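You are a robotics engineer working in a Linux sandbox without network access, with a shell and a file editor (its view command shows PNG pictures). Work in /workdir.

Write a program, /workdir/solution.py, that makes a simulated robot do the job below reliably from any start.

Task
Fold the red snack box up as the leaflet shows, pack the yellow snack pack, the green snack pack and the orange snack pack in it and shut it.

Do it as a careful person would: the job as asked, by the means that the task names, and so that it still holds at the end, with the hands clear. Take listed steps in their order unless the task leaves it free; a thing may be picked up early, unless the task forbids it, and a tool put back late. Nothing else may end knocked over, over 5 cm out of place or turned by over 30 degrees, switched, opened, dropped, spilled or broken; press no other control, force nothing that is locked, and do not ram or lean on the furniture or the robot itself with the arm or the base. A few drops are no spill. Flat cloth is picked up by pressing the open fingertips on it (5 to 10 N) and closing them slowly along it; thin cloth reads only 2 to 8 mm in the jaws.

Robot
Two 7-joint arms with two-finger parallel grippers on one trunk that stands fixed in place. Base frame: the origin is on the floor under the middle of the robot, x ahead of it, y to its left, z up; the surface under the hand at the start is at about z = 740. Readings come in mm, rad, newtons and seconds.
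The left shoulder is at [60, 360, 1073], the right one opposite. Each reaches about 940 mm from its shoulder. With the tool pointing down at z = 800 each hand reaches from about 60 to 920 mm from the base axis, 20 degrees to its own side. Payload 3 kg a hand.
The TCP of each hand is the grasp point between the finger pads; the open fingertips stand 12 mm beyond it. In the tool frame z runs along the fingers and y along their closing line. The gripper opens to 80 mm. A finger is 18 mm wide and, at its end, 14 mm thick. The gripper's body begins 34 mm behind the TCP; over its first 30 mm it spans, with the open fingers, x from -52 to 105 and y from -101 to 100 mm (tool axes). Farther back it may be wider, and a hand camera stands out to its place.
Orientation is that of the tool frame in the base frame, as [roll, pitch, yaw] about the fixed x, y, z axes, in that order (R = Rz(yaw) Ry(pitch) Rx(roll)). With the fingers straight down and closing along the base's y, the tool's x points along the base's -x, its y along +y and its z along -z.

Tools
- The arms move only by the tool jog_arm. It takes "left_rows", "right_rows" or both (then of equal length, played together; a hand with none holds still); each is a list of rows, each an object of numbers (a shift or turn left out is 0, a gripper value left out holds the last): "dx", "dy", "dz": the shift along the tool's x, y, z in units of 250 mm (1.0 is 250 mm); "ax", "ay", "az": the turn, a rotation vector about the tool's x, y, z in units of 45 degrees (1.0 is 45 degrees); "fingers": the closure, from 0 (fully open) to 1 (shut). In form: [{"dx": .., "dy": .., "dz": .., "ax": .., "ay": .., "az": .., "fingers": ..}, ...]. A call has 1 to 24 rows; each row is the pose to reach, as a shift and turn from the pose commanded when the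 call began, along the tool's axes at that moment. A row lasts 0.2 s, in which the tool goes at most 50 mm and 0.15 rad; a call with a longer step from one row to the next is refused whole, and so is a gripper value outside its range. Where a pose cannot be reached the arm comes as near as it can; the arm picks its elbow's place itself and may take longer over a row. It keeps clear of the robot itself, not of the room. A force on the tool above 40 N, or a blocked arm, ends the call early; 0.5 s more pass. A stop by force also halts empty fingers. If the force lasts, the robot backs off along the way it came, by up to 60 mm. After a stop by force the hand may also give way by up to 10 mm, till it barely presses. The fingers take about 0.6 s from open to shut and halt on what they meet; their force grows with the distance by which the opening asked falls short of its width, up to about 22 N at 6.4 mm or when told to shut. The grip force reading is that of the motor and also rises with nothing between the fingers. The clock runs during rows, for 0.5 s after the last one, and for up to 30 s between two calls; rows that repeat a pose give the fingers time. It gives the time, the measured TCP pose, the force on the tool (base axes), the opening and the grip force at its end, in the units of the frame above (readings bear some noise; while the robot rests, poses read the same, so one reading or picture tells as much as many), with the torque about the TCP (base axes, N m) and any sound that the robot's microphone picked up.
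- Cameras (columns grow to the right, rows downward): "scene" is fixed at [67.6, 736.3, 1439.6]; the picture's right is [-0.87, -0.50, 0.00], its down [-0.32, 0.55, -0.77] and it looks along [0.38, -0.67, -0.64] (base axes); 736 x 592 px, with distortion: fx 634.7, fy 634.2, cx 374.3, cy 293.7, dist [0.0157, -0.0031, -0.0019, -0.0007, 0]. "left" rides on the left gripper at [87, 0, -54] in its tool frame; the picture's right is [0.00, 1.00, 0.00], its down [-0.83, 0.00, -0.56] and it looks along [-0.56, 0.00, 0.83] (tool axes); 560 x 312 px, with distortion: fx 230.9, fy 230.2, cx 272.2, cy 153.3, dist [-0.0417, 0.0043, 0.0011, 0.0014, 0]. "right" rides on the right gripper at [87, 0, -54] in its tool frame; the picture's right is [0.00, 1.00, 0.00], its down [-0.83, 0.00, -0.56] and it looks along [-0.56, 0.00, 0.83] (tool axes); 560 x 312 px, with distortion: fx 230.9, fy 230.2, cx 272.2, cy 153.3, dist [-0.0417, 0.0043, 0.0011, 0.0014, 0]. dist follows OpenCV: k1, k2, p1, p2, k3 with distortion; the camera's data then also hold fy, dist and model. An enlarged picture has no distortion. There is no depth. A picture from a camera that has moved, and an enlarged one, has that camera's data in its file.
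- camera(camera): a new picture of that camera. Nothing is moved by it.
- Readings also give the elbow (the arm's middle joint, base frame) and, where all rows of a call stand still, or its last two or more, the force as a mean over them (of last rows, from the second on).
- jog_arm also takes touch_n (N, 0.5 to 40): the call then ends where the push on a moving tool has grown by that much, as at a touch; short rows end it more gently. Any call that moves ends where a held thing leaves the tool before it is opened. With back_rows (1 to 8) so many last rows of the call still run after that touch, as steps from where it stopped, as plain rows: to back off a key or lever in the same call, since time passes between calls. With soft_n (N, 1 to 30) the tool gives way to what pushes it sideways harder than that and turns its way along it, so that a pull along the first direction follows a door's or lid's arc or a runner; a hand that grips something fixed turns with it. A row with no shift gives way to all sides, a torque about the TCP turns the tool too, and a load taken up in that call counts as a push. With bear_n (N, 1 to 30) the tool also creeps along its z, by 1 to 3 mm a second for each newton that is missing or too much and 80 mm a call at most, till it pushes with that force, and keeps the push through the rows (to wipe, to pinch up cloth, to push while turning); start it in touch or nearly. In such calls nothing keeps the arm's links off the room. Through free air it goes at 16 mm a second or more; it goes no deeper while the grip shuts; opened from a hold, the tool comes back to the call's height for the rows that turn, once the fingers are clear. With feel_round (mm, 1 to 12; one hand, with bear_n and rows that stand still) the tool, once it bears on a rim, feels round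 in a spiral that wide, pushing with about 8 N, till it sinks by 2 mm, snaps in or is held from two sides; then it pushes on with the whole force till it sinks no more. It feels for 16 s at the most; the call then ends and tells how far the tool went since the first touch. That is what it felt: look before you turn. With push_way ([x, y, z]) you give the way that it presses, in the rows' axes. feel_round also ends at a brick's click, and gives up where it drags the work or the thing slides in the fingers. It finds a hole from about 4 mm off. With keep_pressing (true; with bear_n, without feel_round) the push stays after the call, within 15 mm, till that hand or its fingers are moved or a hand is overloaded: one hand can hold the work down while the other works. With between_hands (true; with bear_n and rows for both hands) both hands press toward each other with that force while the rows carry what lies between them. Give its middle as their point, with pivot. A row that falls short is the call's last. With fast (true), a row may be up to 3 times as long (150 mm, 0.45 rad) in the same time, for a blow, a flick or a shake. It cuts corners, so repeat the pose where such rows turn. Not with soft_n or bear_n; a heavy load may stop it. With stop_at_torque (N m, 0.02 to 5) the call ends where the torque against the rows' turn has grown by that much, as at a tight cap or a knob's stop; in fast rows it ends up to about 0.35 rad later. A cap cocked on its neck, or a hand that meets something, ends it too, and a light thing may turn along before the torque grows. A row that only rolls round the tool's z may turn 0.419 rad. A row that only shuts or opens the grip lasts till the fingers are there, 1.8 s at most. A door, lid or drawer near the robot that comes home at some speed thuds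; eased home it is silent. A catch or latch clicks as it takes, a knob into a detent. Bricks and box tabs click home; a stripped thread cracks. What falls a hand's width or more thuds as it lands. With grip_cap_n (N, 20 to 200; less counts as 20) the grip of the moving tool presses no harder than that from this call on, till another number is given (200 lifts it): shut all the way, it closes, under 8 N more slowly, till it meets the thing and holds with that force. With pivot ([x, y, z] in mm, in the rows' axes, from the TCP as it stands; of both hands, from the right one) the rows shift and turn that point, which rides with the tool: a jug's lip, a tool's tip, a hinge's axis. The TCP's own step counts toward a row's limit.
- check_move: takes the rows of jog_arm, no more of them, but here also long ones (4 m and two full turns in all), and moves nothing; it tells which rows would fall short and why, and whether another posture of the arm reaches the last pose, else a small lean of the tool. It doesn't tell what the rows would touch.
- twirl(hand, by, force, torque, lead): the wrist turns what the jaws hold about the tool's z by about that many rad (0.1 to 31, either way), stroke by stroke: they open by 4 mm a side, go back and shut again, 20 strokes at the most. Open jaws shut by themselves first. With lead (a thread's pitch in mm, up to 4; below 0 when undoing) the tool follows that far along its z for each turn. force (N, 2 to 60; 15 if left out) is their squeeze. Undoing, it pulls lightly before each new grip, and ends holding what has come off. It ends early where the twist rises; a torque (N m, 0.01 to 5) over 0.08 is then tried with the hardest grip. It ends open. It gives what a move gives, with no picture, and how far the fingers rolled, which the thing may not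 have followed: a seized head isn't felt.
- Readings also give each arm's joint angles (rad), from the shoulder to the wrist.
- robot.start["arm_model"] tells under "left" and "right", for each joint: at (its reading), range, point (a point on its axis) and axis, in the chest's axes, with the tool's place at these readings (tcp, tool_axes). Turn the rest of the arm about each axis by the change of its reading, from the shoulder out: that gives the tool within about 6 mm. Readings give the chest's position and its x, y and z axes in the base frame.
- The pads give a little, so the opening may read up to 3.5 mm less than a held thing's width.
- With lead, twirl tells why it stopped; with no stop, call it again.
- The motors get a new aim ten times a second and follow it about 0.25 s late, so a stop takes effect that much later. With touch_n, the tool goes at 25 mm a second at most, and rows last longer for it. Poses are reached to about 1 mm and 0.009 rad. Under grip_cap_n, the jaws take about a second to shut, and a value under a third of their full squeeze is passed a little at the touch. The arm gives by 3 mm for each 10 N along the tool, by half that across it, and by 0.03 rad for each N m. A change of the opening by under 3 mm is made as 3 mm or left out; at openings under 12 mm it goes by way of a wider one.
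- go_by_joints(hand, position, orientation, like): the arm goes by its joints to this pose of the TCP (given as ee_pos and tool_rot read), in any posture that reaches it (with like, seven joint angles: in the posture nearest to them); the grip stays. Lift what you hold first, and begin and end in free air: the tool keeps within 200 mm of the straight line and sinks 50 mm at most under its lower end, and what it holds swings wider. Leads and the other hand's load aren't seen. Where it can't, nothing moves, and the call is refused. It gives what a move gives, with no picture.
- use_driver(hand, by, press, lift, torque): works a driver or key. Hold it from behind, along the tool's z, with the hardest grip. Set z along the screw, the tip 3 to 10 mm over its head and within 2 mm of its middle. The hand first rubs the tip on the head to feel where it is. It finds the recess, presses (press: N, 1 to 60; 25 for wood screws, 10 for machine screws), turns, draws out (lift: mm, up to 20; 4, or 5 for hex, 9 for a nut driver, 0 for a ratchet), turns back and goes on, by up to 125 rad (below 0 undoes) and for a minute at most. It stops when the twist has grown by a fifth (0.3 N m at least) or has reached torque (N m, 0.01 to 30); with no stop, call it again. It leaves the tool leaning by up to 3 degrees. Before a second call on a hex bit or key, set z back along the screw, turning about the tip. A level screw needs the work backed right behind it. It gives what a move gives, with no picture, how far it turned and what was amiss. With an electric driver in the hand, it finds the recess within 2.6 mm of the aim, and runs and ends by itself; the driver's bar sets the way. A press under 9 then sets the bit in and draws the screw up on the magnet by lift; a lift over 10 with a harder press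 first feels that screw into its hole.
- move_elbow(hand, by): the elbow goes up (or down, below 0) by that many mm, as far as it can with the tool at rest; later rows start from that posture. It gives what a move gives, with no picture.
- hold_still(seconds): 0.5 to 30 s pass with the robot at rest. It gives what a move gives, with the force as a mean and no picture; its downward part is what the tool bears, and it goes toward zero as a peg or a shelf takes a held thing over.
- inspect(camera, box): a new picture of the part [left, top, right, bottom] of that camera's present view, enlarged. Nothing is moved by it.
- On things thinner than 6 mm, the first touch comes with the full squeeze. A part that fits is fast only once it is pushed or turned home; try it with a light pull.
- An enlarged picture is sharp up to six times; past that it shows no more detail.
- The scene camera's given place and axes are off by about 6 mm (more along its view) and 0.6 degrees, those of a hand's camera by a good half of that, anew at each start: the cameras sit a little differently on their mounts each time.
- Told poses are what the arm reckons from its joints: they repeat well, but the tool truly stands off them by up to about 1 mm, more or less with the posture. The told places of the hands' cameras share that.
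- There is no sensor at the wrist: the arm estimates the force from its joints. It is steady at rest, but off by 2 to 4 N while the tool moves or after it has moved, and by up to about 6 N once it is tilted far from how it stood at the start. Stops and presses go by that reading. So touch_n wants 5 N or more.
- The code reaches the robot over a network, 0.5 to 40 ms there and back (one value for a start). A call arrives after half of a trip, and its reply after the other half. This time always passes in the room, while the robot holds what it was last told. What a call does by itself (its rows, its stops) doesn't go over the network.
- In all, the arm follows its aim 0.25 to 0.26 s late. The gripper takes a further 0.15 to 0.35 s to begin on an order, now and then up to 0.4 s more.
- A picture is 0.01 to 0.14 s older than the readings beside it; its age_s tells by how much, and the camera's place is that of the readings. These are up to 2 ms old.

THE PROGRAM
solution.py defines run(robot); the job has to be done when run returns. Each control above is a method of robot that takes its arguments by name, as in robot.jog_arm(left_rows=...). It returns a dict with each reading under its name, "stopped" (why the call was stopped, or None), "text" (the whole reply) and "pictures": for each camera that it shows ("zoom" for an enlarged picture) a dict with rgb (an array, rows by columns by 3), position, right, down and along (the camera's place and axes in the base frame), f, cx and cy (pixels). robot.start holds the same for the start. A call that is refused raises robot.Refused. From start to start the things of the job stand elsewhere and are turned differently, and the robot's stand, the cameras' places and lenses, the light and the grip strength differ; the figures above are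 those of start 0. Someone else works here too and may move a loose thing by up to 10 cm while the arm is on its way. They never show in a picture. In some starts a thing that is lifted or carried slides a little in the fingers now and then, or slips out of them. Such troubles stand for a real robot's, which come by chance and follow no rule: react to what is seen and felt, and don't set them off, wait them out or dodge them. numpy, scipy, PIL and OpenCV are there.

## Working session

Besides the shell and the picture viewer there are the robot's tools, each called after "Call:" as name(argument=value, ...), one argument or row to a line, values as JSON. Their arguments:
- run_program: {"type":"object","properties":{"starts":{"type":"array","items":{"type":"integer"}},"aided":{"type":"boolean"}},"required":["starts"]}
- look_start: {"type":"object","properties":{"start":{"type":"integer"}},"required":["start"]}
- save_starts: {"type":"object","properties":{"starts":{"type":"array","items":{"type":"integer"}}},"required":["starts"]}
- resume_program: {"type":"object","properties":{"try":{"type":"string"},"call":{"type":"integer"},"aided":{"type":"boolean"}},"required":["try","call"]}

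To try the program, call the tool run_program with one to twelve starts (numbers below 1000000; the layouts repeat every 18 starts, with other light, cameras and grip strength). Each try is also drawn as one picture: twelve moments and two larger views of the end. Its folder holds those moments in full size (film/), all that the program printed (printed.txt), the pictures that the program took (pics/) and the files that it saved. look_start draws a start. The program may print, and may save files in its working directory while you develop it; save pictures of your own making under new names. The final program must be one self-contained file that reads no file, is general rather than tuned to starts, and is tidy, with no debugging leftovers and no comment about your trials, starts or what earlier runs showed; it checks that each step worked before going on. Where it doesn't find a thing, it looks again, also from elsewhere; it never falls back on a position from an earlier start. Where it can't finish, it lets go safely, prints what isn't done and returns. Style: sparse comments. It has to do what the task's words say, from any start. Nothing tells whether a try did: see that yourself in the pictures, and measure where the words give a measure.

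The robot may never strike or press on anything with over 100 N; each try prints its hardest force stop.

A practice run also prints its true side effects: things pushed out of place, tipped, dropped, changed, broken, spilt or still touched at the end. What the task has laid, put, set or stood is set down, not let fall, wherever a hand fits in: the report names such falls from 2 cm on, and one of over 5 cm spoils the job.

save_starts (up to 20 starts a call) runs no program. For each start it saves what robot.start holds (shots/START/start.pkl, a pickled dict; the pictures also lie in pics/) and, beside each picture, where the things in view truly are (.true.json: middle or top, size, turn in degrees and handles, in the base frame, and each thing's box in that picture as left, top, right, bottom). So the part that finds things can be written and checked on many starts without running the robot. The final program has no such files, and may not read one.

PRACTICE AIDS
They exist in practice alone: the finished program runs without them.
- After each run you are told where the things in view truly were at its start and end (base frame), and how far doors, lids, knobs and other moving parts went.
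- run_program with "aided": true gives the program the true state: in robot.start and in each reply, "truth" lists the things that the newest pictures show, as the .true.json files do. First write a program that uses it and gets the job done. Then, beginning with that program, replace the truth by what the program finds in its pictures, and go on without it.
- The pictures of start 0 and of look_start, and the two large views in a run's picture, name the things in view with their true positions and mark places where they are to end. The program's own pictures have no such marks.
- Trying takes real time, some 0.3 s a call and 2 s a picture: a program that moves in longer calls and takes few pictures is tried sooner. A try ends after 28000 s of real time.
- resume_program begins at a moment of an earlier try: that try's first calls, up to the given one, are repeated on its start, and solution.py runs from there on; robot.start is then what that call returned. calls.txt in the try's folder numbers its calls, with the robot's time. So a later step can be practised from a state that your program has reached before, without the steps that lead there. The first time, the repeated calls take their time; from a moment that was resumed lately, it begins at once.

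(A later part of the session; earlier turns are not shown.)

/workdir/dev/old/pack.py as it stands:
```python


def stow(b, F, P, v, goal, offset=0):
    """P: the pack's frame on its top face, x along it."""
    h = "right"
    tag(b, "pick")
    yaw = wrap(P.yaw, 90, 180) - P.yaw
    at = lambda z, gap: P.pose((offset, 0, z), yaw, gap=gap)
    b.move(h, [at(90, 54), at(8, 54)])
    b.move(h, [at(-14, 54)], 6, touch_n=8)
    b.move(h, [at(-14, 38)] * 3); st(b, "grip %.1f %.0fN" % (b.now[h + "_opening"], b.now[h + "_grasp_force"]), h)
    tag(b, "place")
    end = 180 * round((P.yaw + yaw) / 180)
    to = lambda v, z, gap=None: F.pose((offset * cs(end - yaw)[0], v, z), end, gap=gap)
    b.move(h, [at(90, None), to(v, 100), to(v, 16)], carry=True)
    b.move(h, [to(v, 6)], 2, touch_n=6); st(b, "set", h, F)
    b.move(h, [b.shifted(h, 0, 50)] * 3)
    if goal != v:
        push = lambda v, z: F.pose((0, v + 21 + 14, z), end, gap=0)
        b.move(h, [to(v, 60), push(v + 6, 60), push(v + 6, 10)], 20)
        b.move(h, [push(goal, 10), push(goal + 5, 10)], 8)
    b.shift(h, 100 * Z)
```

```bash
cd /workdir/dev && cat see.py
```

```text
# ---------------------------------------------------------------- seeing

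LENS = vec(87, 0, -54)
FINE = 3
TABLE = 740
BOARD = (340, 760, 12)
PACK = (120, 42, 20)
PACKS = ("yellow", "green", "orange")


def mirrored(half):
    return half + [(-u, v) for u, v in half[::-1]]


# name: (parent, a point on the hinge, the way from the hinge, outline when flat)
PANELS = {
    "base": (None, (0, 0), (0, 1), mirrored([(86.5, -91.3), (86.5, 91.8)])),
    "front": ("base", (0, -91.3), (0, -1), mirrored([(87, -140), (87, -91.3)])),
    "rim": ("front", (0, -140), (0, -1), mirrored([(82.5, -147), (82.5, -140)])),
    "inner": ("rim", (0, -147), (0, -1), mirrored([(30, -194), (31, -196.5), (62, -196.5), (63, -194), (80, -194), (82.5, -147)])),
    "back": ("base", (0, 91.8), (0, 1), mirrored([(86, 91.8), (86, 140.8)])),
    "lid": ("back", (0, 140.8), (0, 1), mirrored([(82, 140.8), (82, 313.8)])),
    "flap": ("lid", (0, 313.8), (0, 1), mirrored([(76, 313.8), (65, 353)])),
}
END = {-1: "near", 1: "far"}
for su, end in END.items():
    for name, parent, hinge, way, outline in (
            ("side", "base", (86.5, 0), (1, 0), [(86.5, -90), (135, -90), (135, 90), (86.5, 90)]),
            ("front ear", end + " side", (0, -88.3), (0, -1), [(89, -148), (123, -148), (132.5, -129), (132.5, -88.3), (89, -88.3)]),
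            ("back ear", end + " side", (0, 88.5), (0, 1), [(89, 144), (123, 144), (132.5, 125), (132.5, 88.5), (89, 88.5)]),
            ("wing", "lid", (82, 0), (1, 0), [(82, 147), (89, 148), (97, 153), (105, 162), (113, 175), (122, 192), (122, 290), (82, 307)])):
        PANELS[end + " " + name] = (parent, (su * hinge[0], hinge[1]), (su * way[0], way[1]), [(su * u, v) for u, v in outline])


def beads(corners, step=5.0):
    """Points along a closed outline, its corners among them."""
    a = np.array(corners, float)
    return np.vstack([np.linspace(p, q, int(np.linalg.norm(q - p) / step) + 1, endpoint=False) for p, q in zip(a, np.roll(a, -1, 0))])


RIMS = {name: beads(panel[3]) for name, panel in PANELS.items()}


def box_faces(state, eye):
    """The outline, in the room, of the face that each panel turns to the eye."""
    placed = {None: (turn(Z, state["yaw"]), vec(state["x"], state["y"], state["z"] + 1.5))}
    faces = []
    for name, (parent, hinge, way, _) in PANELS.items():
        R, t = placed[parent]
        if state.get(name):
            bent, hinge = turn((way[1], -way[0], 0), state[name]), vec(*hinge, 0)
            R, t = R @ bent, t + R @ (hinge - bent @ hinge)
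        placed[name] = R, t
        faces.append(RIMS[name] @ R[:, :2].T + t + 1.5 * R[:, 2] * np.sign((eye - t) @ R[:, 2]))
    return faces


def signed_distance(mask):
    mask = mask.astype(np.uint8)
    depth = cv2.distanceTransform(mask, cv2.DIST_L2, 5) - cv2.distanceTransform(1 - mask, cv2.DIST_L2, 5)
    return (depth - 0.5 * np.sign(depth)) / FINE


def solid(mask):
    """The mask with its slits and holes filled."""
    mask = cv2.morphologyEx(mask.astype(np.uint8), cv2.MORPH_CLOSE, cv2.getStructuringElement(cv2.MORPH_ELLIPSE, (4 * FINE + 1,) * 2))
    return cv2.drawContours(mask, cv2.findContours(mask, cv2.RETR_EXTERNAL, cv2.CHAIN_APPROX_SIMPLE)[0], -1, 1, -1)


def sample(image, px):
    return map_coordinates(image, px.T[::-1], order=1, mode="nearest")


class View:
    """A hand camera's picture; mount is that camera's error (mm and degrees, in its own axes)."""

    def __init__(self, hand, picture, tool, gap, mount):
        self.hand, self.c, self.mount = hand, picture, mount
        self.axes = np.array([picture[k] for k in ("right", "down", "along")], float).T
        rgb = cv2.GaussianBlur(picture["rgb"].astype(np.float32), (0, 0), 0.6)
        self.rgb = cv2.resize(rgb, None, fx=FINE, fy=FINE, interpolation=cv2.INTER_LINEAR)
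        self.clear = np.zeros(self.rgb.shape[:2], np.uint8)
        self.clear[3 * FINE:-3 * FINE, 3 * FINE:-3 * FINE] = 1
        for s in (-1, 1):
            finger = [(x, s * (gap / 2 + y), z) for x in (-15, 15) for y, z in ((-5, 16), (19, 16), (-5, -40), (40, -40))]
            cv2.fillConvexPoly(self.clear, cv2.convexHull(self.pixels(tool[0] + np.array(finger) @ tool[1].T, np.zeros(6)).astype(np.int32)), 0)
        r, g, b = cv2.split(self.rgb)
        self.redness = (r - g - np.abs(g - b)) / (r + 10)
        self.red = solid(self.redness > 0.27)
        self.depth = signed_distance(self.red)

    def eye(self, mount=None):
        mount = self.mount if mount is None else mount
        return self.c["position"] + self.axes @ mount[:3], self.axes @ Rot.from_rotvec(np.radians(mount[3:])).as_matrix()

    def pixels(self, points, mount=None):
        eye, axes = self.eye(mount)
        p = (points - eye) @ axes
        x, y = np.clip(p[:, :2] / np.maximum(p[:, 2:], 1), -2, 2).T
        k1, k2, p1, p2, k3 = self.c["dist"]
        rr = x * x + y * y
        k = 1 + rr * (k1 + rr * (k2 + rr * k3))
        u = self.c["cx"] + self.c["f"] * (x * k + 2 * p1 * x * y + p2 * (rr + 2 * x * x))
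        v = self.c["cy"] + self.c["fy"] * (y * k + 2 * p2 * x * y + p1 * (rr + 2 * y * y))
        return (np.c_[u, v] + 0.5) * FINE - 0.5

    def draw(self, faces, mount=None):
        mask = np.zeros_like(self.clear)
        for face in faces:
            cv2.fillPoly(mask, [np.round(self.pixels(face, mount) * 16).astype(np.int32)], 1, shift=4)
        return mask

    def mismatch(self, state):
        drawn = self.draw(box_faces(state, self.eye()[0]))
        return np.count_nonzero((drawn ^ self.red) & self.clear)

    def chart(self, image, centre, reach, cell):
        """The image laid on the level square around centre; NaN where that is hidden."""
        s = np.arange(-(reach // cell), reach // cell + 1) * cell
        px = self.pixels(centre + np.stack(np.meshgrid(s, s, [0], indexing="ij"), -1).reshape(-1, 3))
        return np.where(sample(self.clear, px) > 0, sample(image.astype(np.float32), px), np.nan).reshape(len(s), len(s))

    def colours(self):
        """Masks of the board and of each pack, told apart by how their colours differ from the board's."""
        hue, rich, bright = cv2.split(cv2.cvtColor(self.rgb / 255, cv2.COLOR_RGB2HSV))
        wood = (hue > 27) & (hue < 45) & (rich > 0.28) & (rich < 0.62)
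        hue0, rich0 = (np.median(hue[wood]), np.median(rich[wood])) if wood.mean() > 0.02 else (36, 0.45)
        return {"board": (hue < 65) & (rich > 0.62 * rich0) | (self.red > 0),
                "yellow": (hue > hue0 + 7) & (hue < 66) & (rich > 0.9 * rich0),
                "green": (hue > 66) & (hue < 150) & (rich > 0.29) & (bright > 0.13),
                "orange": (hue > 13) & (hue < hue0 - 5) & (rich > 1.1 * rich0)}


def aim(target, far, yaw, lean):
    """The pose from which a hand's camera sees the target, clear of the fingers."""
    R = attitude(yaw, lean)
    return target - R @ (LENS + far * vec(-0.44, 0, 0.9)), R, 80


def find_rectangle(chart, centre, cell, size, yaws):
    """The frame of the rectangle that stands out best from its surroundings, and by how much."""
    k = int((np.hypot(*size) / 2 + 15) / cell)
    x, y = np.mgrid[-k:k + 1, -k:k + 1] * cell
    best = -1, None
    for yaw in yaws:
        c, s = cs(yaw)
        out = np.maximum(np.abs(c * x + s * y) - size[0] / 2, np.abs(c * y - s * x) - size[1] / 2)
        inside = np.clip(0.5 - out / cell, 0, 1)
        ring = np.clip(0.5 - (out - 10) / cell, 0, 1) - inside
        score = cv2.filter2D(chart, -1, inside / inside.sum() - ring / ring.sum(), borderType=cv2.BORDER_CONSTANT)
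        if score.max() > best[0]:
            at = (np.unravel_index(score.argmax(), score.shape) - vec(*score.shape) // 2) * cell
            best = score.max(), Frame(centre + vec(*at, 0), yaw)
    return best


def find_board(views, centre):
    charts = np.ma.masked_invalid([view.chart(view.colours()["board"], centre, 640, 4) for view in views])
    return find_rectangle(charts.mean(0).filled(0.5) - 0.5, centre, 4, BOARD[:2], np.arange(-12, 12.1, 0.5))


def areas(mask):
    """For each cell, the size of the patch that it belongs to."""
    _, patches, stats, _ = cv2.connectedComponentsWithStats(mask, connectivity=4)
    return stats[patches, cv2.CC_STAT_AREA]


def bounds(points):
    """The middle, the length and width, and the yaw of the smallest rectangle around level points."""
    a, b, c, _ = cv2.boxPoints(cv2.minAreaRect(points[:, :2].astype(np.float32)))
    short, long = sorted((b - a, c - b), key=np.linalg.norm)
    return (a + c) / 2, np.linalg.norm([long, short], axis=1), np.degrees(np.arctan2(long[1], long[0]))


def find_pack(view, name, centre, reach):
    """The pack's frame, on the level of centre, or None; and whether its whole outline is seen."""
    cell, middle = 1.5, centre + PACK[2] / 2 * Z
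    raw = (view.chart(view.colours()[name], middle, reach, cell) > 0.5).astype(np.uint8)
    # Fill in the print, then drop the fringes of edges between other colours, and what is too large.
    body = cv2.morphologyEx(raw, cv2.MORPH_CLOSE, np.ones((3, 3)))
    body[areas(1 - body) < 3500 / cell ** 2] = 1
    body = cv2.morphologyEx(body, cv2.MORPH_OPEN, np.ones((5, 5)))
    body[areas(body) > 11000 / cell ** 2] = 0
    contrast, rough = find_rectangle((body + (body | raw)) / 2, centre, cell, PACK[:2], range(0, 180, 6))
    if contrast < 0.27:
        return None, False
    eye = view.eye()[0]
    for mask in (body, cv2.morphologyEx(body | raw, cv2.MORPH_OPEN, np.ones((2, 2)))):
        spots = np.insert((np.argwhere(mask) - len(mask) // 2) * cell + centre[:2], 2, 0, axis=1)
        spots = spots[(np.abs(rough.local(spots)[:, :2]) < (85, 34)).all(1)]
        if len(spots) * cell ** 2 > 2500:
            at, size, yaw = bounds(spots)
            corners = Frame((*at, middle[2]), yaw).world((np.indices((2, 2, 2)).reshape(3, -1).T - 0.5) * PACK)
            cast, due, _ = bounds(eye + (corners - eye) * (middle[2] - eye[2]) / (corners[:, 2:] - eye[2]))
            if (np.abs(size - due) < (9, 7)).all():
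                return Frame((*(2 * at - cast), centre[2]), yaw), True
    return rough, False


def fit_box(views, state, free, tune=()):
    """Fits the named values of the box's state, and the mounts of the cameras in `tune`, to the red outline.
    Returns the state and the share of its outline that is really there."""
    state = dict(state)
    mounts = {view.hand: view.mount for view in views}
    x = np.concatenate([[state.get(name, 0.0) for name in free]] + [mounts[h] for h in tune])
    expected = np.concatenate([x[:len(free)], np.zeros(6 * len(tune))])
    leeway = np.concatenate([np.full(len(free), 20), np.tile([4, 4, 4, 0.4, 0.4, 0.4], len(tune))])

    def outline(x):
        state.update(zip(free, x))
        mounts.update(zip(tune, x[len(free):].reshape(-1, 6)))
        return [box_faces(state, view.eye(mounts[view.hand])[0]) for view in views]

    def misses(x, keep):
        off = [sample(view.depth, view.pixels(np.vstack(faces)[k], mounts[view.hand])) for view, faces, k in zip(views, outline(x), keep)]
        return np.concatenate(off + [(x - expected) / leeway])

    for scale in (6, 2, 0.7):
        keep = []
        for view, faces in zip(views, outline(x)):
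            px = view.pixels(np.vstack(faces), mounts[view.hand])
            drawn = signed_distance(solid(view.draw(faces, mounts[view.hand])))
            keep.append((sample(drawn, px) < 0.45) & (sample(view.clear, px) > 0))
        if sum(k.sum() for k in keep) < 40:
            return state, 0.0
        x = x - 1 + least_squares(lambda d: misses(x + d - 1, keep), np.ones(len(x)), diff_step=0.02, loss="cauchy", f_scale=scale, max_nfev=30).x
    share = float(np.mean(np.abs(misses(x, keep)[:-len(x)]) < 2))
    for view in views:
        view.mount[:] = mounts[view.hand]
    return state, share


def search_box(view, state, panels):
    """Rough values for a box that isn't as expected."""
    def middle(mask):
        chart = view.chart(mask, vec(state["x"], state["y"], state["z"]), 520, 4) > 0.5
        sizes = areas(chart.astype(np.uint8)) * chart
        return np.argwhere(sizes == sizes.max()).mean(0) * 4

    for _ in range(3):
        x, y = (state["x"], state["y"]) + middle(view.red) - middle(view.draw(box_faces(state, view.eye()[0])))
        state = {**state, "x": x, "y": y}
    steps = {"yaw": 4, "x": 6, "y": 6, **dict.fromkeys(panels, 16)}
    for shrink in (1, 1, 2, 4):
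        for name, step in steps.items():
            tries = [{**state, name: state.get(name, 0) + k * step / shrink} for k in sorted(range(-7, 8), key=abs)]
            costs = np.array([view.mismatch(t) for t in tries])
            state = tries[np.argmax(costs <= 1.03 * costs.min())]
    return state


def ear_angle(view, state, name):
    """An ear that sticks out shows in the outline; one that stands over red card, by its brown top edge."""
    angle = min((90, -30, -45, -15), key=lambda a: view.mismatch({**state, name: a}))
    if angle < 0:
        return angle
    u, v = np.abs(RIMS[name]).T
    top, angles = (u > 132) & (v > 97), np.arange(0, 141, 2)
    edges = [box_faces({**state, name: a}, view.eye()[0])[list(PANELS).index(name)][top] for a in angles]
    redness = np.array([sample(view.redness, view.pixels(edge)).mean() for edge in edges])
    dip = np.minimum(redness[:-10], redness[10:]) - redness[5:-5]
    return angles[5 + dip.argmax()] + 3 if dip.max() > 0.06 else angle
```

```bash
cd /workdir/dev && cat fold.py pack.py lid.py
```

```text
# ---------------------------------------------------------------- folding

CORNER = vec(-9, -14, 12)
SQUARE = {"left": -90, "right": 90}
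FRONT_U = -12


def land(b, h, pose):
    """Sets the fingertips on the card."""
    p, R, gap = pose
    b.move(h, [(p + 70 * Z, R, gap), (p + 7 * Z, R, gap)])
    if not b.touch(h, 16, 7):
        raise Trouble("no card under the fingers")


def hold(b, h, pose, force=22, out=0.0):
    b.fly(h, (pose[0] + 140 * Z, *pose[1:]), out)
    land(b, h, pose)
    b.bear(h, force, keep_pressing=True)
    b.holder = h


def feel_board(b, F):
    """The height of the board under the blank."""
    land(b, "left", F.pose((0, 0, 3), gap=80))
    level = b.point("left")[2] - 3; st(b, "landed %.1f" % level, "left")
    b.release("left")
    return level


def drag_blank(b, way):
    """Draws the blank through the frames in `way`."""
    land(b, "left", way[0].pose((0, 30, 3), gap=80))
    b.bear("left", 15)
    z = way[0].local(b.cmd["left"][0])[2] - TIP[2]
    b.move("left", [G.pose((0, 30, z)) for G in way], 10, bear_n=15); st(b, "dragged", "left")
    b.release("left")


def fold_panel(b, h, H, width, top, side=0):
    """Folds a panel to `top` and lets it spring back. H lies on its hinge, with x away from the panel."""
    spin = 90 if top > 130 else 0

    def at(x, z, a=0, most=20):
        return H.pose((x, 9, z), 90 - spin * np.interp(a, (55, 115), (0, 1)), (-np.interp(a, (22, 50), (0, most)), side), 0, CORNER)

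    def arc(a):
        c, s = cs(a)
        back = np.interp(a, (20, 45, 70, 90, 130), (-4, -2, 1.5, 1.5, 0))
        m, n = cs(np.interp(a, (22, 50, 70, 180), (90, 70, 70, 180)))
        return at(-width * c + 9 * m - back * n, max(floor + 2, 1.5 + width * s - 9 * n - back * m), a)

    b.move(h, [at(-width - 8, 70), at(-width - 8, 6)])
    b.touch(h, 10)
    floor = H.local(b.point(h, CORNER))[2]
    # Friction lifts the edge; it stays high enough for the finger to get under it.
    b.move(h, [at(-width - 6, floor + 0.3), at(5 - width, floor + 0.3)], 2.5); st(b, "in z0=%.1f" % floor, h, H, CORNER)
    b.move(h, [at((5 - width) * cs(a)[0], floor + (width - 5) * cs(a)[1]) for a in (3, 6, 10, 15, 20, 26, 32, 38, 44, 50, 56)]); st(b, "up", h, H, CORNER)
    b.move(h, [at(-width - 8, 0.75 * width), at(-width - 8, floor + 2)], 12); st(b, "out")
    b.move(h, [arc(a) for a in range(18, 56, 5)], 5); st(b, "53", h, H, CORNER)
    b.move(h, [arc(58 + (top - 58) * cs(a)[1]) for a in range(0, 91, 3)]); st(b, "top", h, H, CORNER)
    b.wait(3 if spin else 2); st(b, "held", h, H, CORNER)
    if spin:
        b.move(h, [arc(a) for a in np.linspace(top, 115, 5)] + [at(-14, 42, 115, 12), at(-18, 100, 115, 6)], 12); st(b, "rest")
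    else:
        b.move(h, [arc(a) for a in np.linspace(top, 70, 6)] + [at(-36, 30, 70), at(-50, 70, 70)], 12); st(b, "rest")


def fold_lengthwise(b, F, su, v, hinge, width, top=168):
    """Stands up a side or a wing, while the other hand holds the card down across from it."""
    out = np.interp(F.world((0, v, 0))[1], (130, 240), (0.5, 0.25))
    if su < 0:
        h = "right"
        hold(b, "left", F.pose((hinge - 37, v, 5), -180, (20, 0), 80), out=out)
        b.move(h, [F.pose((-hinge - width - 30, v - 60, 110), 90, gap=0)])
    else:
        h = "left"
        b.fly(h, F.pose((140, v + 110, 130), -90), out)
        hold(b, "right", F.pose((41 - hinge, v, 5), 0, (-15, 0), 80))
    fold_panel(b, h, F.sub((su * hinge, v, 0), 90 + su * 90), width, top)
    b.release(b.holder)


def fold_ear(b, h, F, su, sv, start, top=160):
    """Turns the ear at the corner su, sv inwards between the finger pads."""
    def at(a, gap, z=25.5):
        r = np.interp(a, (60, 120), (40, 52 if sv < 0 else 49))
        lean = 2 if su > 0 else np.interp(a, (30, 80), (4, -2))
        return F.pose((su * (86.5 + z / 30 - r * cs(a)[1]), sv * (88.4 + r * cs(a)[0]), z), SQUARE[h] + su * sv * a, (lean, 0), gap)

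    start, gap = (max(start, -12), 76) if start < 30 else (start, 30)
    b.move(h, [at(start, gap, 75), at(start, gap)], 20)
    b.grip(h, 6)
    b.move(h, [at(a, 6) for a in np.linspace(start, top, 27)]); st(b, "ear top", h, F)
    b.wait(4); st(b, "held", h, F)
    b.move(h, [at(a, 6) for a in np.linspace(top, 100, 10)])
    b.move(h, [at(100, 36)])
    b.move(h, [at(100, 36, 85)]); st(b, "ear rest")


def square_side(b, h, F, su):
    at = lambda u, z: F.pose((su * (u + 14), 50 if h == "left" else -20, z), SQUARE[h], gap=0)
    b.move(h, [at(106, 85), at(106, 38), at(85.5, 38)], 15); st(b, "nudge", h, F)
    b.move(h, [at(106, 38), at(106, 90)], 25); st(b, "nudged")


def fold_ears(b, h, F, corners):
    ready = F.pose((corners[0][0] * 100, corners[0][1] * 130, 130), SQUARE[h], gap=40)
    if h == "right":
        hold(b, "left", F.pose((0, 290, 3), -90, (0, 18), 80), 20)
        b.move(h, [ready])
    else:
        b.fly(h, ready, out=0.3)
        hold(b, "right", F.pose((0, -170, 3), 90, (0, -15), 80), 20)
    for su, sv, start in corners:
        fold_ear(b, h, F, su, sv, start)
        if sv > 0:
            square_side(b, h, F, su)
    b.release(b.holder)


def roll_front(b, F):
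    """Lifts the front wall and rolls the inner wall over the ears."""
    h = "right"

    def outer(v, z, lean=0, gap=0):
        return F.pose((FRONT_U, v, z), 0, (0, lean), gap, (0, gap / 2 + 14, 12))

    def arc(a, r, gap=0):
        return outer(-91.3 - r * cs(a)[0], floor + r * cs(a)[1], -min(30, a), gap)

    b.move(h, [outer(-202, 110), outer(-202, 6)])
    b.touch(h, 12)
    floor = F.local(b.point(h))[2]
    # As with the sides, friction lifts the edge till it stays high enough to get under.
    b.move(h, [outer(-200, floor + 0.3), outer(-190, floor + 0.1)], 2.5); st(b, "in z0=%.1f" % floor, h, F)
    b.move(h, [arc(a, np.interp(a, (0, 25, 35, 52), (98.7, 99.5, 98, 88))) for a in (2, 4, 7, 10, 14, 18, 22, 26, 30, 35, 40, 44, 48, 52, 52)]); st(b, "52", h, F)
    b.move(h, [outer(-205, 45, -20), outer(-205, 8)], 12); st(b, "out", h, F)
    b.move(h, [outer(-193, 11, -10), outer(-183, 21, -20), outer(-171, 34, -30)], 4); st(b, "under", h, F)
    b.move(h, [arc(a, 84) for a in range(30, 56, 5)]); st(b, "55", h, F)
    b.move(h, [b.shifted(h, gap=60)] * 2)
    b.move(h, [arc(a, 83, 60) for a in (76, 80, 85, 90)]); st(b, "90", h, F)
    for v, z, gap in ((-80, 80, 60), (-69, 74, 60), (-62, 67, 50), (-56, 62, 43), (-50, 58, 38)):
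        b.move(h, [outer(v, z, -30, gap)], 7); st(b, "roll", h, F)


def catch_front(b, F):
    """Stands up a front wall that has sprung back with the inner wall already rolled."""
    def at(a, r, lean=35, gap=50):
        return F.pose((FRONT_U, -92.8 - r * cs(a)[0], r * cs(a)[1]), 0, (0, -lean), gap, (0, -gap / 2, 12))

    b.move("right", [at(65, 130), at(50, 75)])
    b.move("right", [at(42, 40)], 5); st(b, "behind", "right", F)
    b.move("right", [at(a, 38, 35 - (a - 45) / 6, 50 - (a - 45) / 5) for a in range(45, 91, 5)]); st(b, "caught", "right", F)


def tuck_front(b, F):
    """Brings the inner wall down, pinches it upright and presses its tabs home with the palm."""
    h = "right"
    for z, lean, gap in ((30, 27, 38), (26, 22, 38), (20, 14, 34), (13, 8, 31), (6, 0, 31), (9, 0, 31)):
        b.move(h, [F.pose((FRONT_U, -92.8, z), 0, (0, -lean), gap, (0, -gap / 2, 12))], 4); st(b, "down", h, F)
    for _ in range(6):
        # Rocking takes the tabs' weight off the base.
        v = -94 + max(b.opening(h) - 6, 9) / 2
        b.move(h, [F.pose((FRONT_U, v, 10), 0, (0, -lean), 0) for lean in (0, 0, 0, 2, 4, 6, 8, 10, 10, 6, 3, 0, 0)]); st(b, "pinch", h, F)
        if b.opening(h) < 10.2:
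            break
    if not 6 < b.opening(h) < 10.2:
        raise Trouble("the inner wall isn't upright between the fingers")
    if "click" not in b.now["text"]:
        b.move(h, [F.pose((FRONT_U, -89.5, 9.5))])
        b.ease_grip(h, 15); st(b, "eased %.0f" % b.now["right_grasp_force"])
        for force in (19, 29):
            b.bear(h, force, 10); st(b, "palm", h, F)
            if "click" in b.now["text"]:
                break
        b.shift(h, force / 3 * Z)
    b.grip(h, 60)
    b.release(h, 80)


def fold_front(b, F, rolled):
    hold(b, "left", F.pose((15, 130, 3), -180, gap=80), out=0.45)
    (catch_front if rolled else roll_front)(b, F)
    tuck_front(b, F)
    b.release("left", 100); st(b, "released")


def seat_front(b, F):
    h = "right"
    b.park("left")
    for u in (-46, 46):
        b.move(h, [F.pose((u, -83, z), 90, gap=0) for z in (100, 58)])
        b.touch(h, 10, 7)
        b.bear(h, 15, 8); st(b, "seat", h, F)
        b.release(h, 50)


def crease_flap(b, F, top=130):
    b.move("left", [F.pose((20, 420, 120), 0, (12, 0), 0)])
    hold(b, "right", F.pose((0, 172, 3), 90, (0, -10), 50, (9, 0, 12)))
    fold_panel(b, "left", F.sub((1, 313.8, 0), -90), 39.2, top, 12)
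    b.release("right", 110)


def pinch_front(b, F, u=0):
    at = lambda z: F.pose((u, -88, z), gap=22)
    b.move("right", [at(110), at(60)])
    b.move("right", [at(26)], 15)
    if not 5 < b.grip("right", 0) < 13:
        raise Trouble("the front wall isn't between the fingers")


def free_front(b):
    b.grip("right", 20)
    b.shift("right", 40 * Z)


def draw_tray(b, F, G):
    b.park("left")
    pinch_front(b, F); st(b, "pinched %.1f" % b.opening("right"), "right", F)
    b.move("right", [G.pose((0, -88, 26.3))], 15)
    free_front(b); st(b, "drawn")


# ---------------------------------------------------------------- packing

PACK_RIM = np.insert(beads(mirrored([(60, -21), (60, 21)])), 2, 0, axis=1)
# The tray's walls, thickened by the slant of the fingers; the back is open between the ears.
TRAY_RIM = np.array([(u, v, 0) for grow in (-11, 0, 11) for u, v in beads(mirrored([(87 + grow, -88 - grow), (87 + grow, 88 + grow)]))
                     if v < 0 or abs(u) > 27])


def plan_grip(P, obstacles):
    """The place along the pack, as near its middle as the fingers have room, and their gap."""
    x, y, _ = P.local(obstacles).T
    grips = [(0, 72)] + [(at, 54) for at in (0, -16, 16, -32, 32, -48, 48)]
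    return max(grips, key=lambda grip: min(5, np.maximum(np.abs(x - grip[0]) - 9, np.abs(y) - grip[1] / 2 - 14).min()))


def move_pack(b, P, offset, gap, floor, F, v):
    """Takes the pack at P, reaching down to `floor` at most, and sets it down across the tray at v."""
    h, yaw = "right", wrap(P.yaw, 90, 180)
    end = 180 * round(yaw / 180)

    def over(z, gap=None):
        return P.pose((offset, 0, z), yaw - P.yaw, gap=gap)

    def inside(z):
        return F.pose((offset * cs(end + P.yaw - yaw)[0], v, z), end)

    b.move(h, [over(90, gap), over(60, gap), over(28, gap)], 30)
    b.move(h, [over(floor - 2)], 2.5, touch_n=7); st(b, "down", h, P)
    if P.local(b.point(h))[2] > 10:
        raise Trouble("the fingers met something beside the pack")
    b.shift(h, 4 * Z)
    if not 39.3 < b.grip(h, 38) < 46:
        raise Trouble("no pack between the fingers")
    st(b, "grip %.1f %.0fN" % (b.opening(h), b.now["right_grasp_force"]), h, P)
    try:
        b.move(h, [over(72), inside(72), inside(18)], 25, carry=True); st(b, "over %.1f" % b.opening(h), h, F)
    finally:
        b.touch(h, F.local(b.point(h))[2] - 2); st(b, "set", h, F)
    b.grip(h, 50)
    b.shift(h, 70 * Z, 20)


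def push_pack(b, F, v, goal):
    """Pushes the pack at v towards the front wall."""
    def at(v, z):
        return F.pose((0, v + 35, z), gap=0)

    b.move("right", [at(v + 7, 110), at(v + 7, 30)])
    if b.move("right", [at(v + 7, 10)], 3, touch_n=8):
        raise Trouble("no room behind the pack")
    b.move("right", [at(goal, 10), at(goal + 5, 10)], 8); st(b, "pushed", "right", F)
    b.shift("right", 80 * Z)


# ---------------------------------------------------------------- shutting

LID_U = 43


def on_lid(wall, lid, s, out=0.0):
    """(v, z) of the point s along the lid from its hinge and `out` off its middle plane."""
    c, n = cs(wall + lid)
    return vec(91.8, 1.5) + 49 * vec(*cs(wall)) + s * vec(c, n) + out * vec(n, -c)


def bend(a):
    """The back wall's and the lid's angles when the lid is pushed up to a."""
    wall = min(90, a - min(a / 2, 9))
    return wall, a - wall


def lid_finger(F, a, off=0.0):
    """The left hand, open, with its rear finger under the end of the lid, which is raised by a."""
    lean = np.interp(a, (15, 25, 60, 112, 135, 155, 180), (55, 62, 62, 62, 66, 53, 24))
    s = np.interp(a, (55, 100), (158, 146))
    if lean > 180 - a:
        return F.pose((LID_U, *on_lid(*bend(a), s - 14, 1.5)), 0, (0, lean), 80, (0, 54, 12))
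    p = on_lid(*bend(a), 174.5, 1.5) - (174.5 - s) * vec(*cs(max(a, 90 - lean))) + off * vec(*cs(-lean))
    return F.pose((LID_U, *p), 0, (0, lean), 80, (0, 40, 12))


def raise_lid(b, F):
    """The right hand lifts the lid by a wing; the left takes it over and creases the back wall."""
    def wing(a, height=22, gap=0):
        return F.pose((-81.5, *on_lid(*bend(a), 95, -height)), 90, (0, -12 - a), gap)

    b.go({"right": [wing(0, 110, 22)], "left": [F.pose((LID_U, 400, 110), 0, (0, 30), 80)]})
    for h in HANDS:
        b.swing(h, b.shifted(h))
    b.move("right", [wing(0, 50, 22)])
    b.move("right", [wing(0, 22, 22)], 10)
    b.grip("right", 0); st(b, "pinched %.1f" % b.opening("right"), "right", F)
    b.move("right", [wing(a) for a in np.linspace(1, 15, 7)]); st(b, "lifted", "right", F)
    p, R, gap = lid_finger(F, 15, 7)
    b.move("left", [(p + F.R @ vec(0, 40, 10), R, gap), (p, R, gap)], 25)
    b.move("left", [lid_finger(F, 15.3)], 3); st(b, "under", "left", F, (0, 40, 12))
    b.grip("right", 20)
    b.move("right", [wing(15, 80, 20)], 25); st(b, "let go")
    pinch_front(b, F, -35); st(b, "anchored")
    b.move("left", [lid_finger(F, a) for a in np.linspace(17, 60, 15)]); st(b, "60", "left", F, (0, 40, 12))
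    b.move("left", [lid_finger(F, a) for a in np.linspace(64, 112, 15)]); st(b, "112", "left", F, (0, 40, 12))
    b.wait(3)
    b.move("left", [lid_finger(F, a) for a in np.linspace(108, 62, 12)]); st(b, "62", "left", F, (0, 40, 12))
    free_front(b); st(b, "free")


def straddle(F, lid, back=0.0, wall=True):
    """The left hand with its front finger on the lid and its rear one behind the back wall."""
    e = 90 - lid
    depth = (on_lid(90, lid, 0, 1.5) - (93.3, 38)) @ vec(*cs(e))[::-1]
    tilt = np.degrees(np.arcsin(depth / 80))
    p = vec(93.3, 38) + 80 * vec(-cs(e + tilt)[0], cs(e + tilt)[1]) + back * vec(cs(e)[0], -cs(e)[1])
    return F.pose((LID_U, *p), 0, (0, e + (tilt if wall else -2)), 80, (0, -40, 12))


def close_lid(b, F):
    """The left hand brings the lid down; the right keeps the box from sliding, then steers the flap in."""
    def guide(v, z, lean=20):
        return F.pose((0, v, z), 90, (0, -lean), 80, (-9, 0, 12))

    def slide(k):
        return F.pose((LID_U, *on_lid(90, 45 + 17 * k, 132 - 72 * k, 1.5)), 0, (0, 66 - 38 * k), 80, (0, 54, 12))

    b.move("right", [guide(-110, 90), guide(-104, 47, 42)])
    b.move("right", [guide(-93.5, 47, 42)], 5); st(b, "stop", "right", F, (-9, 0, 12))
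    b.move("left", [lid_finger(F, a) for a in np.linspace(66, 112, 12)]); st(b, "112", "left", F, (0, 54, 12))
    b.move("left", [lid_finger(F, a) for a in np.linspace(115, 135, 7)]); st(b, "135", "left", F, (0, 54, 12))
    b.move("left", [slide(k) for k in np.linspace(0.1, 1, 10)]); st(b, "slid", "left", F, (0, 54, 12))
    b.move("left", [straddle(F, 62, -78, False), straddle(F, 66, 12, False)], 10); st(b, "slid 2", "left", F, (0, -40, 12))
    b.move("left", [straddle(F, 67, 12), straddle(F, 68)], 4); st(b, "straddle", "left", F, (0, -40, 12))
    b.move("right", [guide(-112, 52, 42), guide(-112, 90), guide(-100, 90)], 20)
    b.move("right", [guide(-88, 89), guide(-72, 84)], 3); st(b, "flap in", "right", F, (-9, 0, 12))
    for angles in (range(69, 77), range(77, 84)):
        b.go({"left": [straddle(F, a) for a in angles],
              "right": [guide(np.interp(a, (68, 76, 79, 83), (-72, -75, -75, -78)), np.interp(a, (68, 76), (84, 61))) for a in angles]}); st(b, "tuck", "right", F, (-9, 0, 12))
    b.move("right", [guide(-100, 63), guide(-130, 110)], 15); st(b, "away")
    b.move("left", [straddle(F, a) for a in range(84, 94)]); st(b, "home", "left", F, (0, -40, 12))
    b.shift("left", F.R @ vec(0, 1, 8), 2); st(b, "8 up")
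    b.shift("left", F.R @ vec(0, 10, 25), 4); st(b, "33 up")
    b.shift("left", F.R @ vec(0, 120, 100)); st(b, "left off")
```

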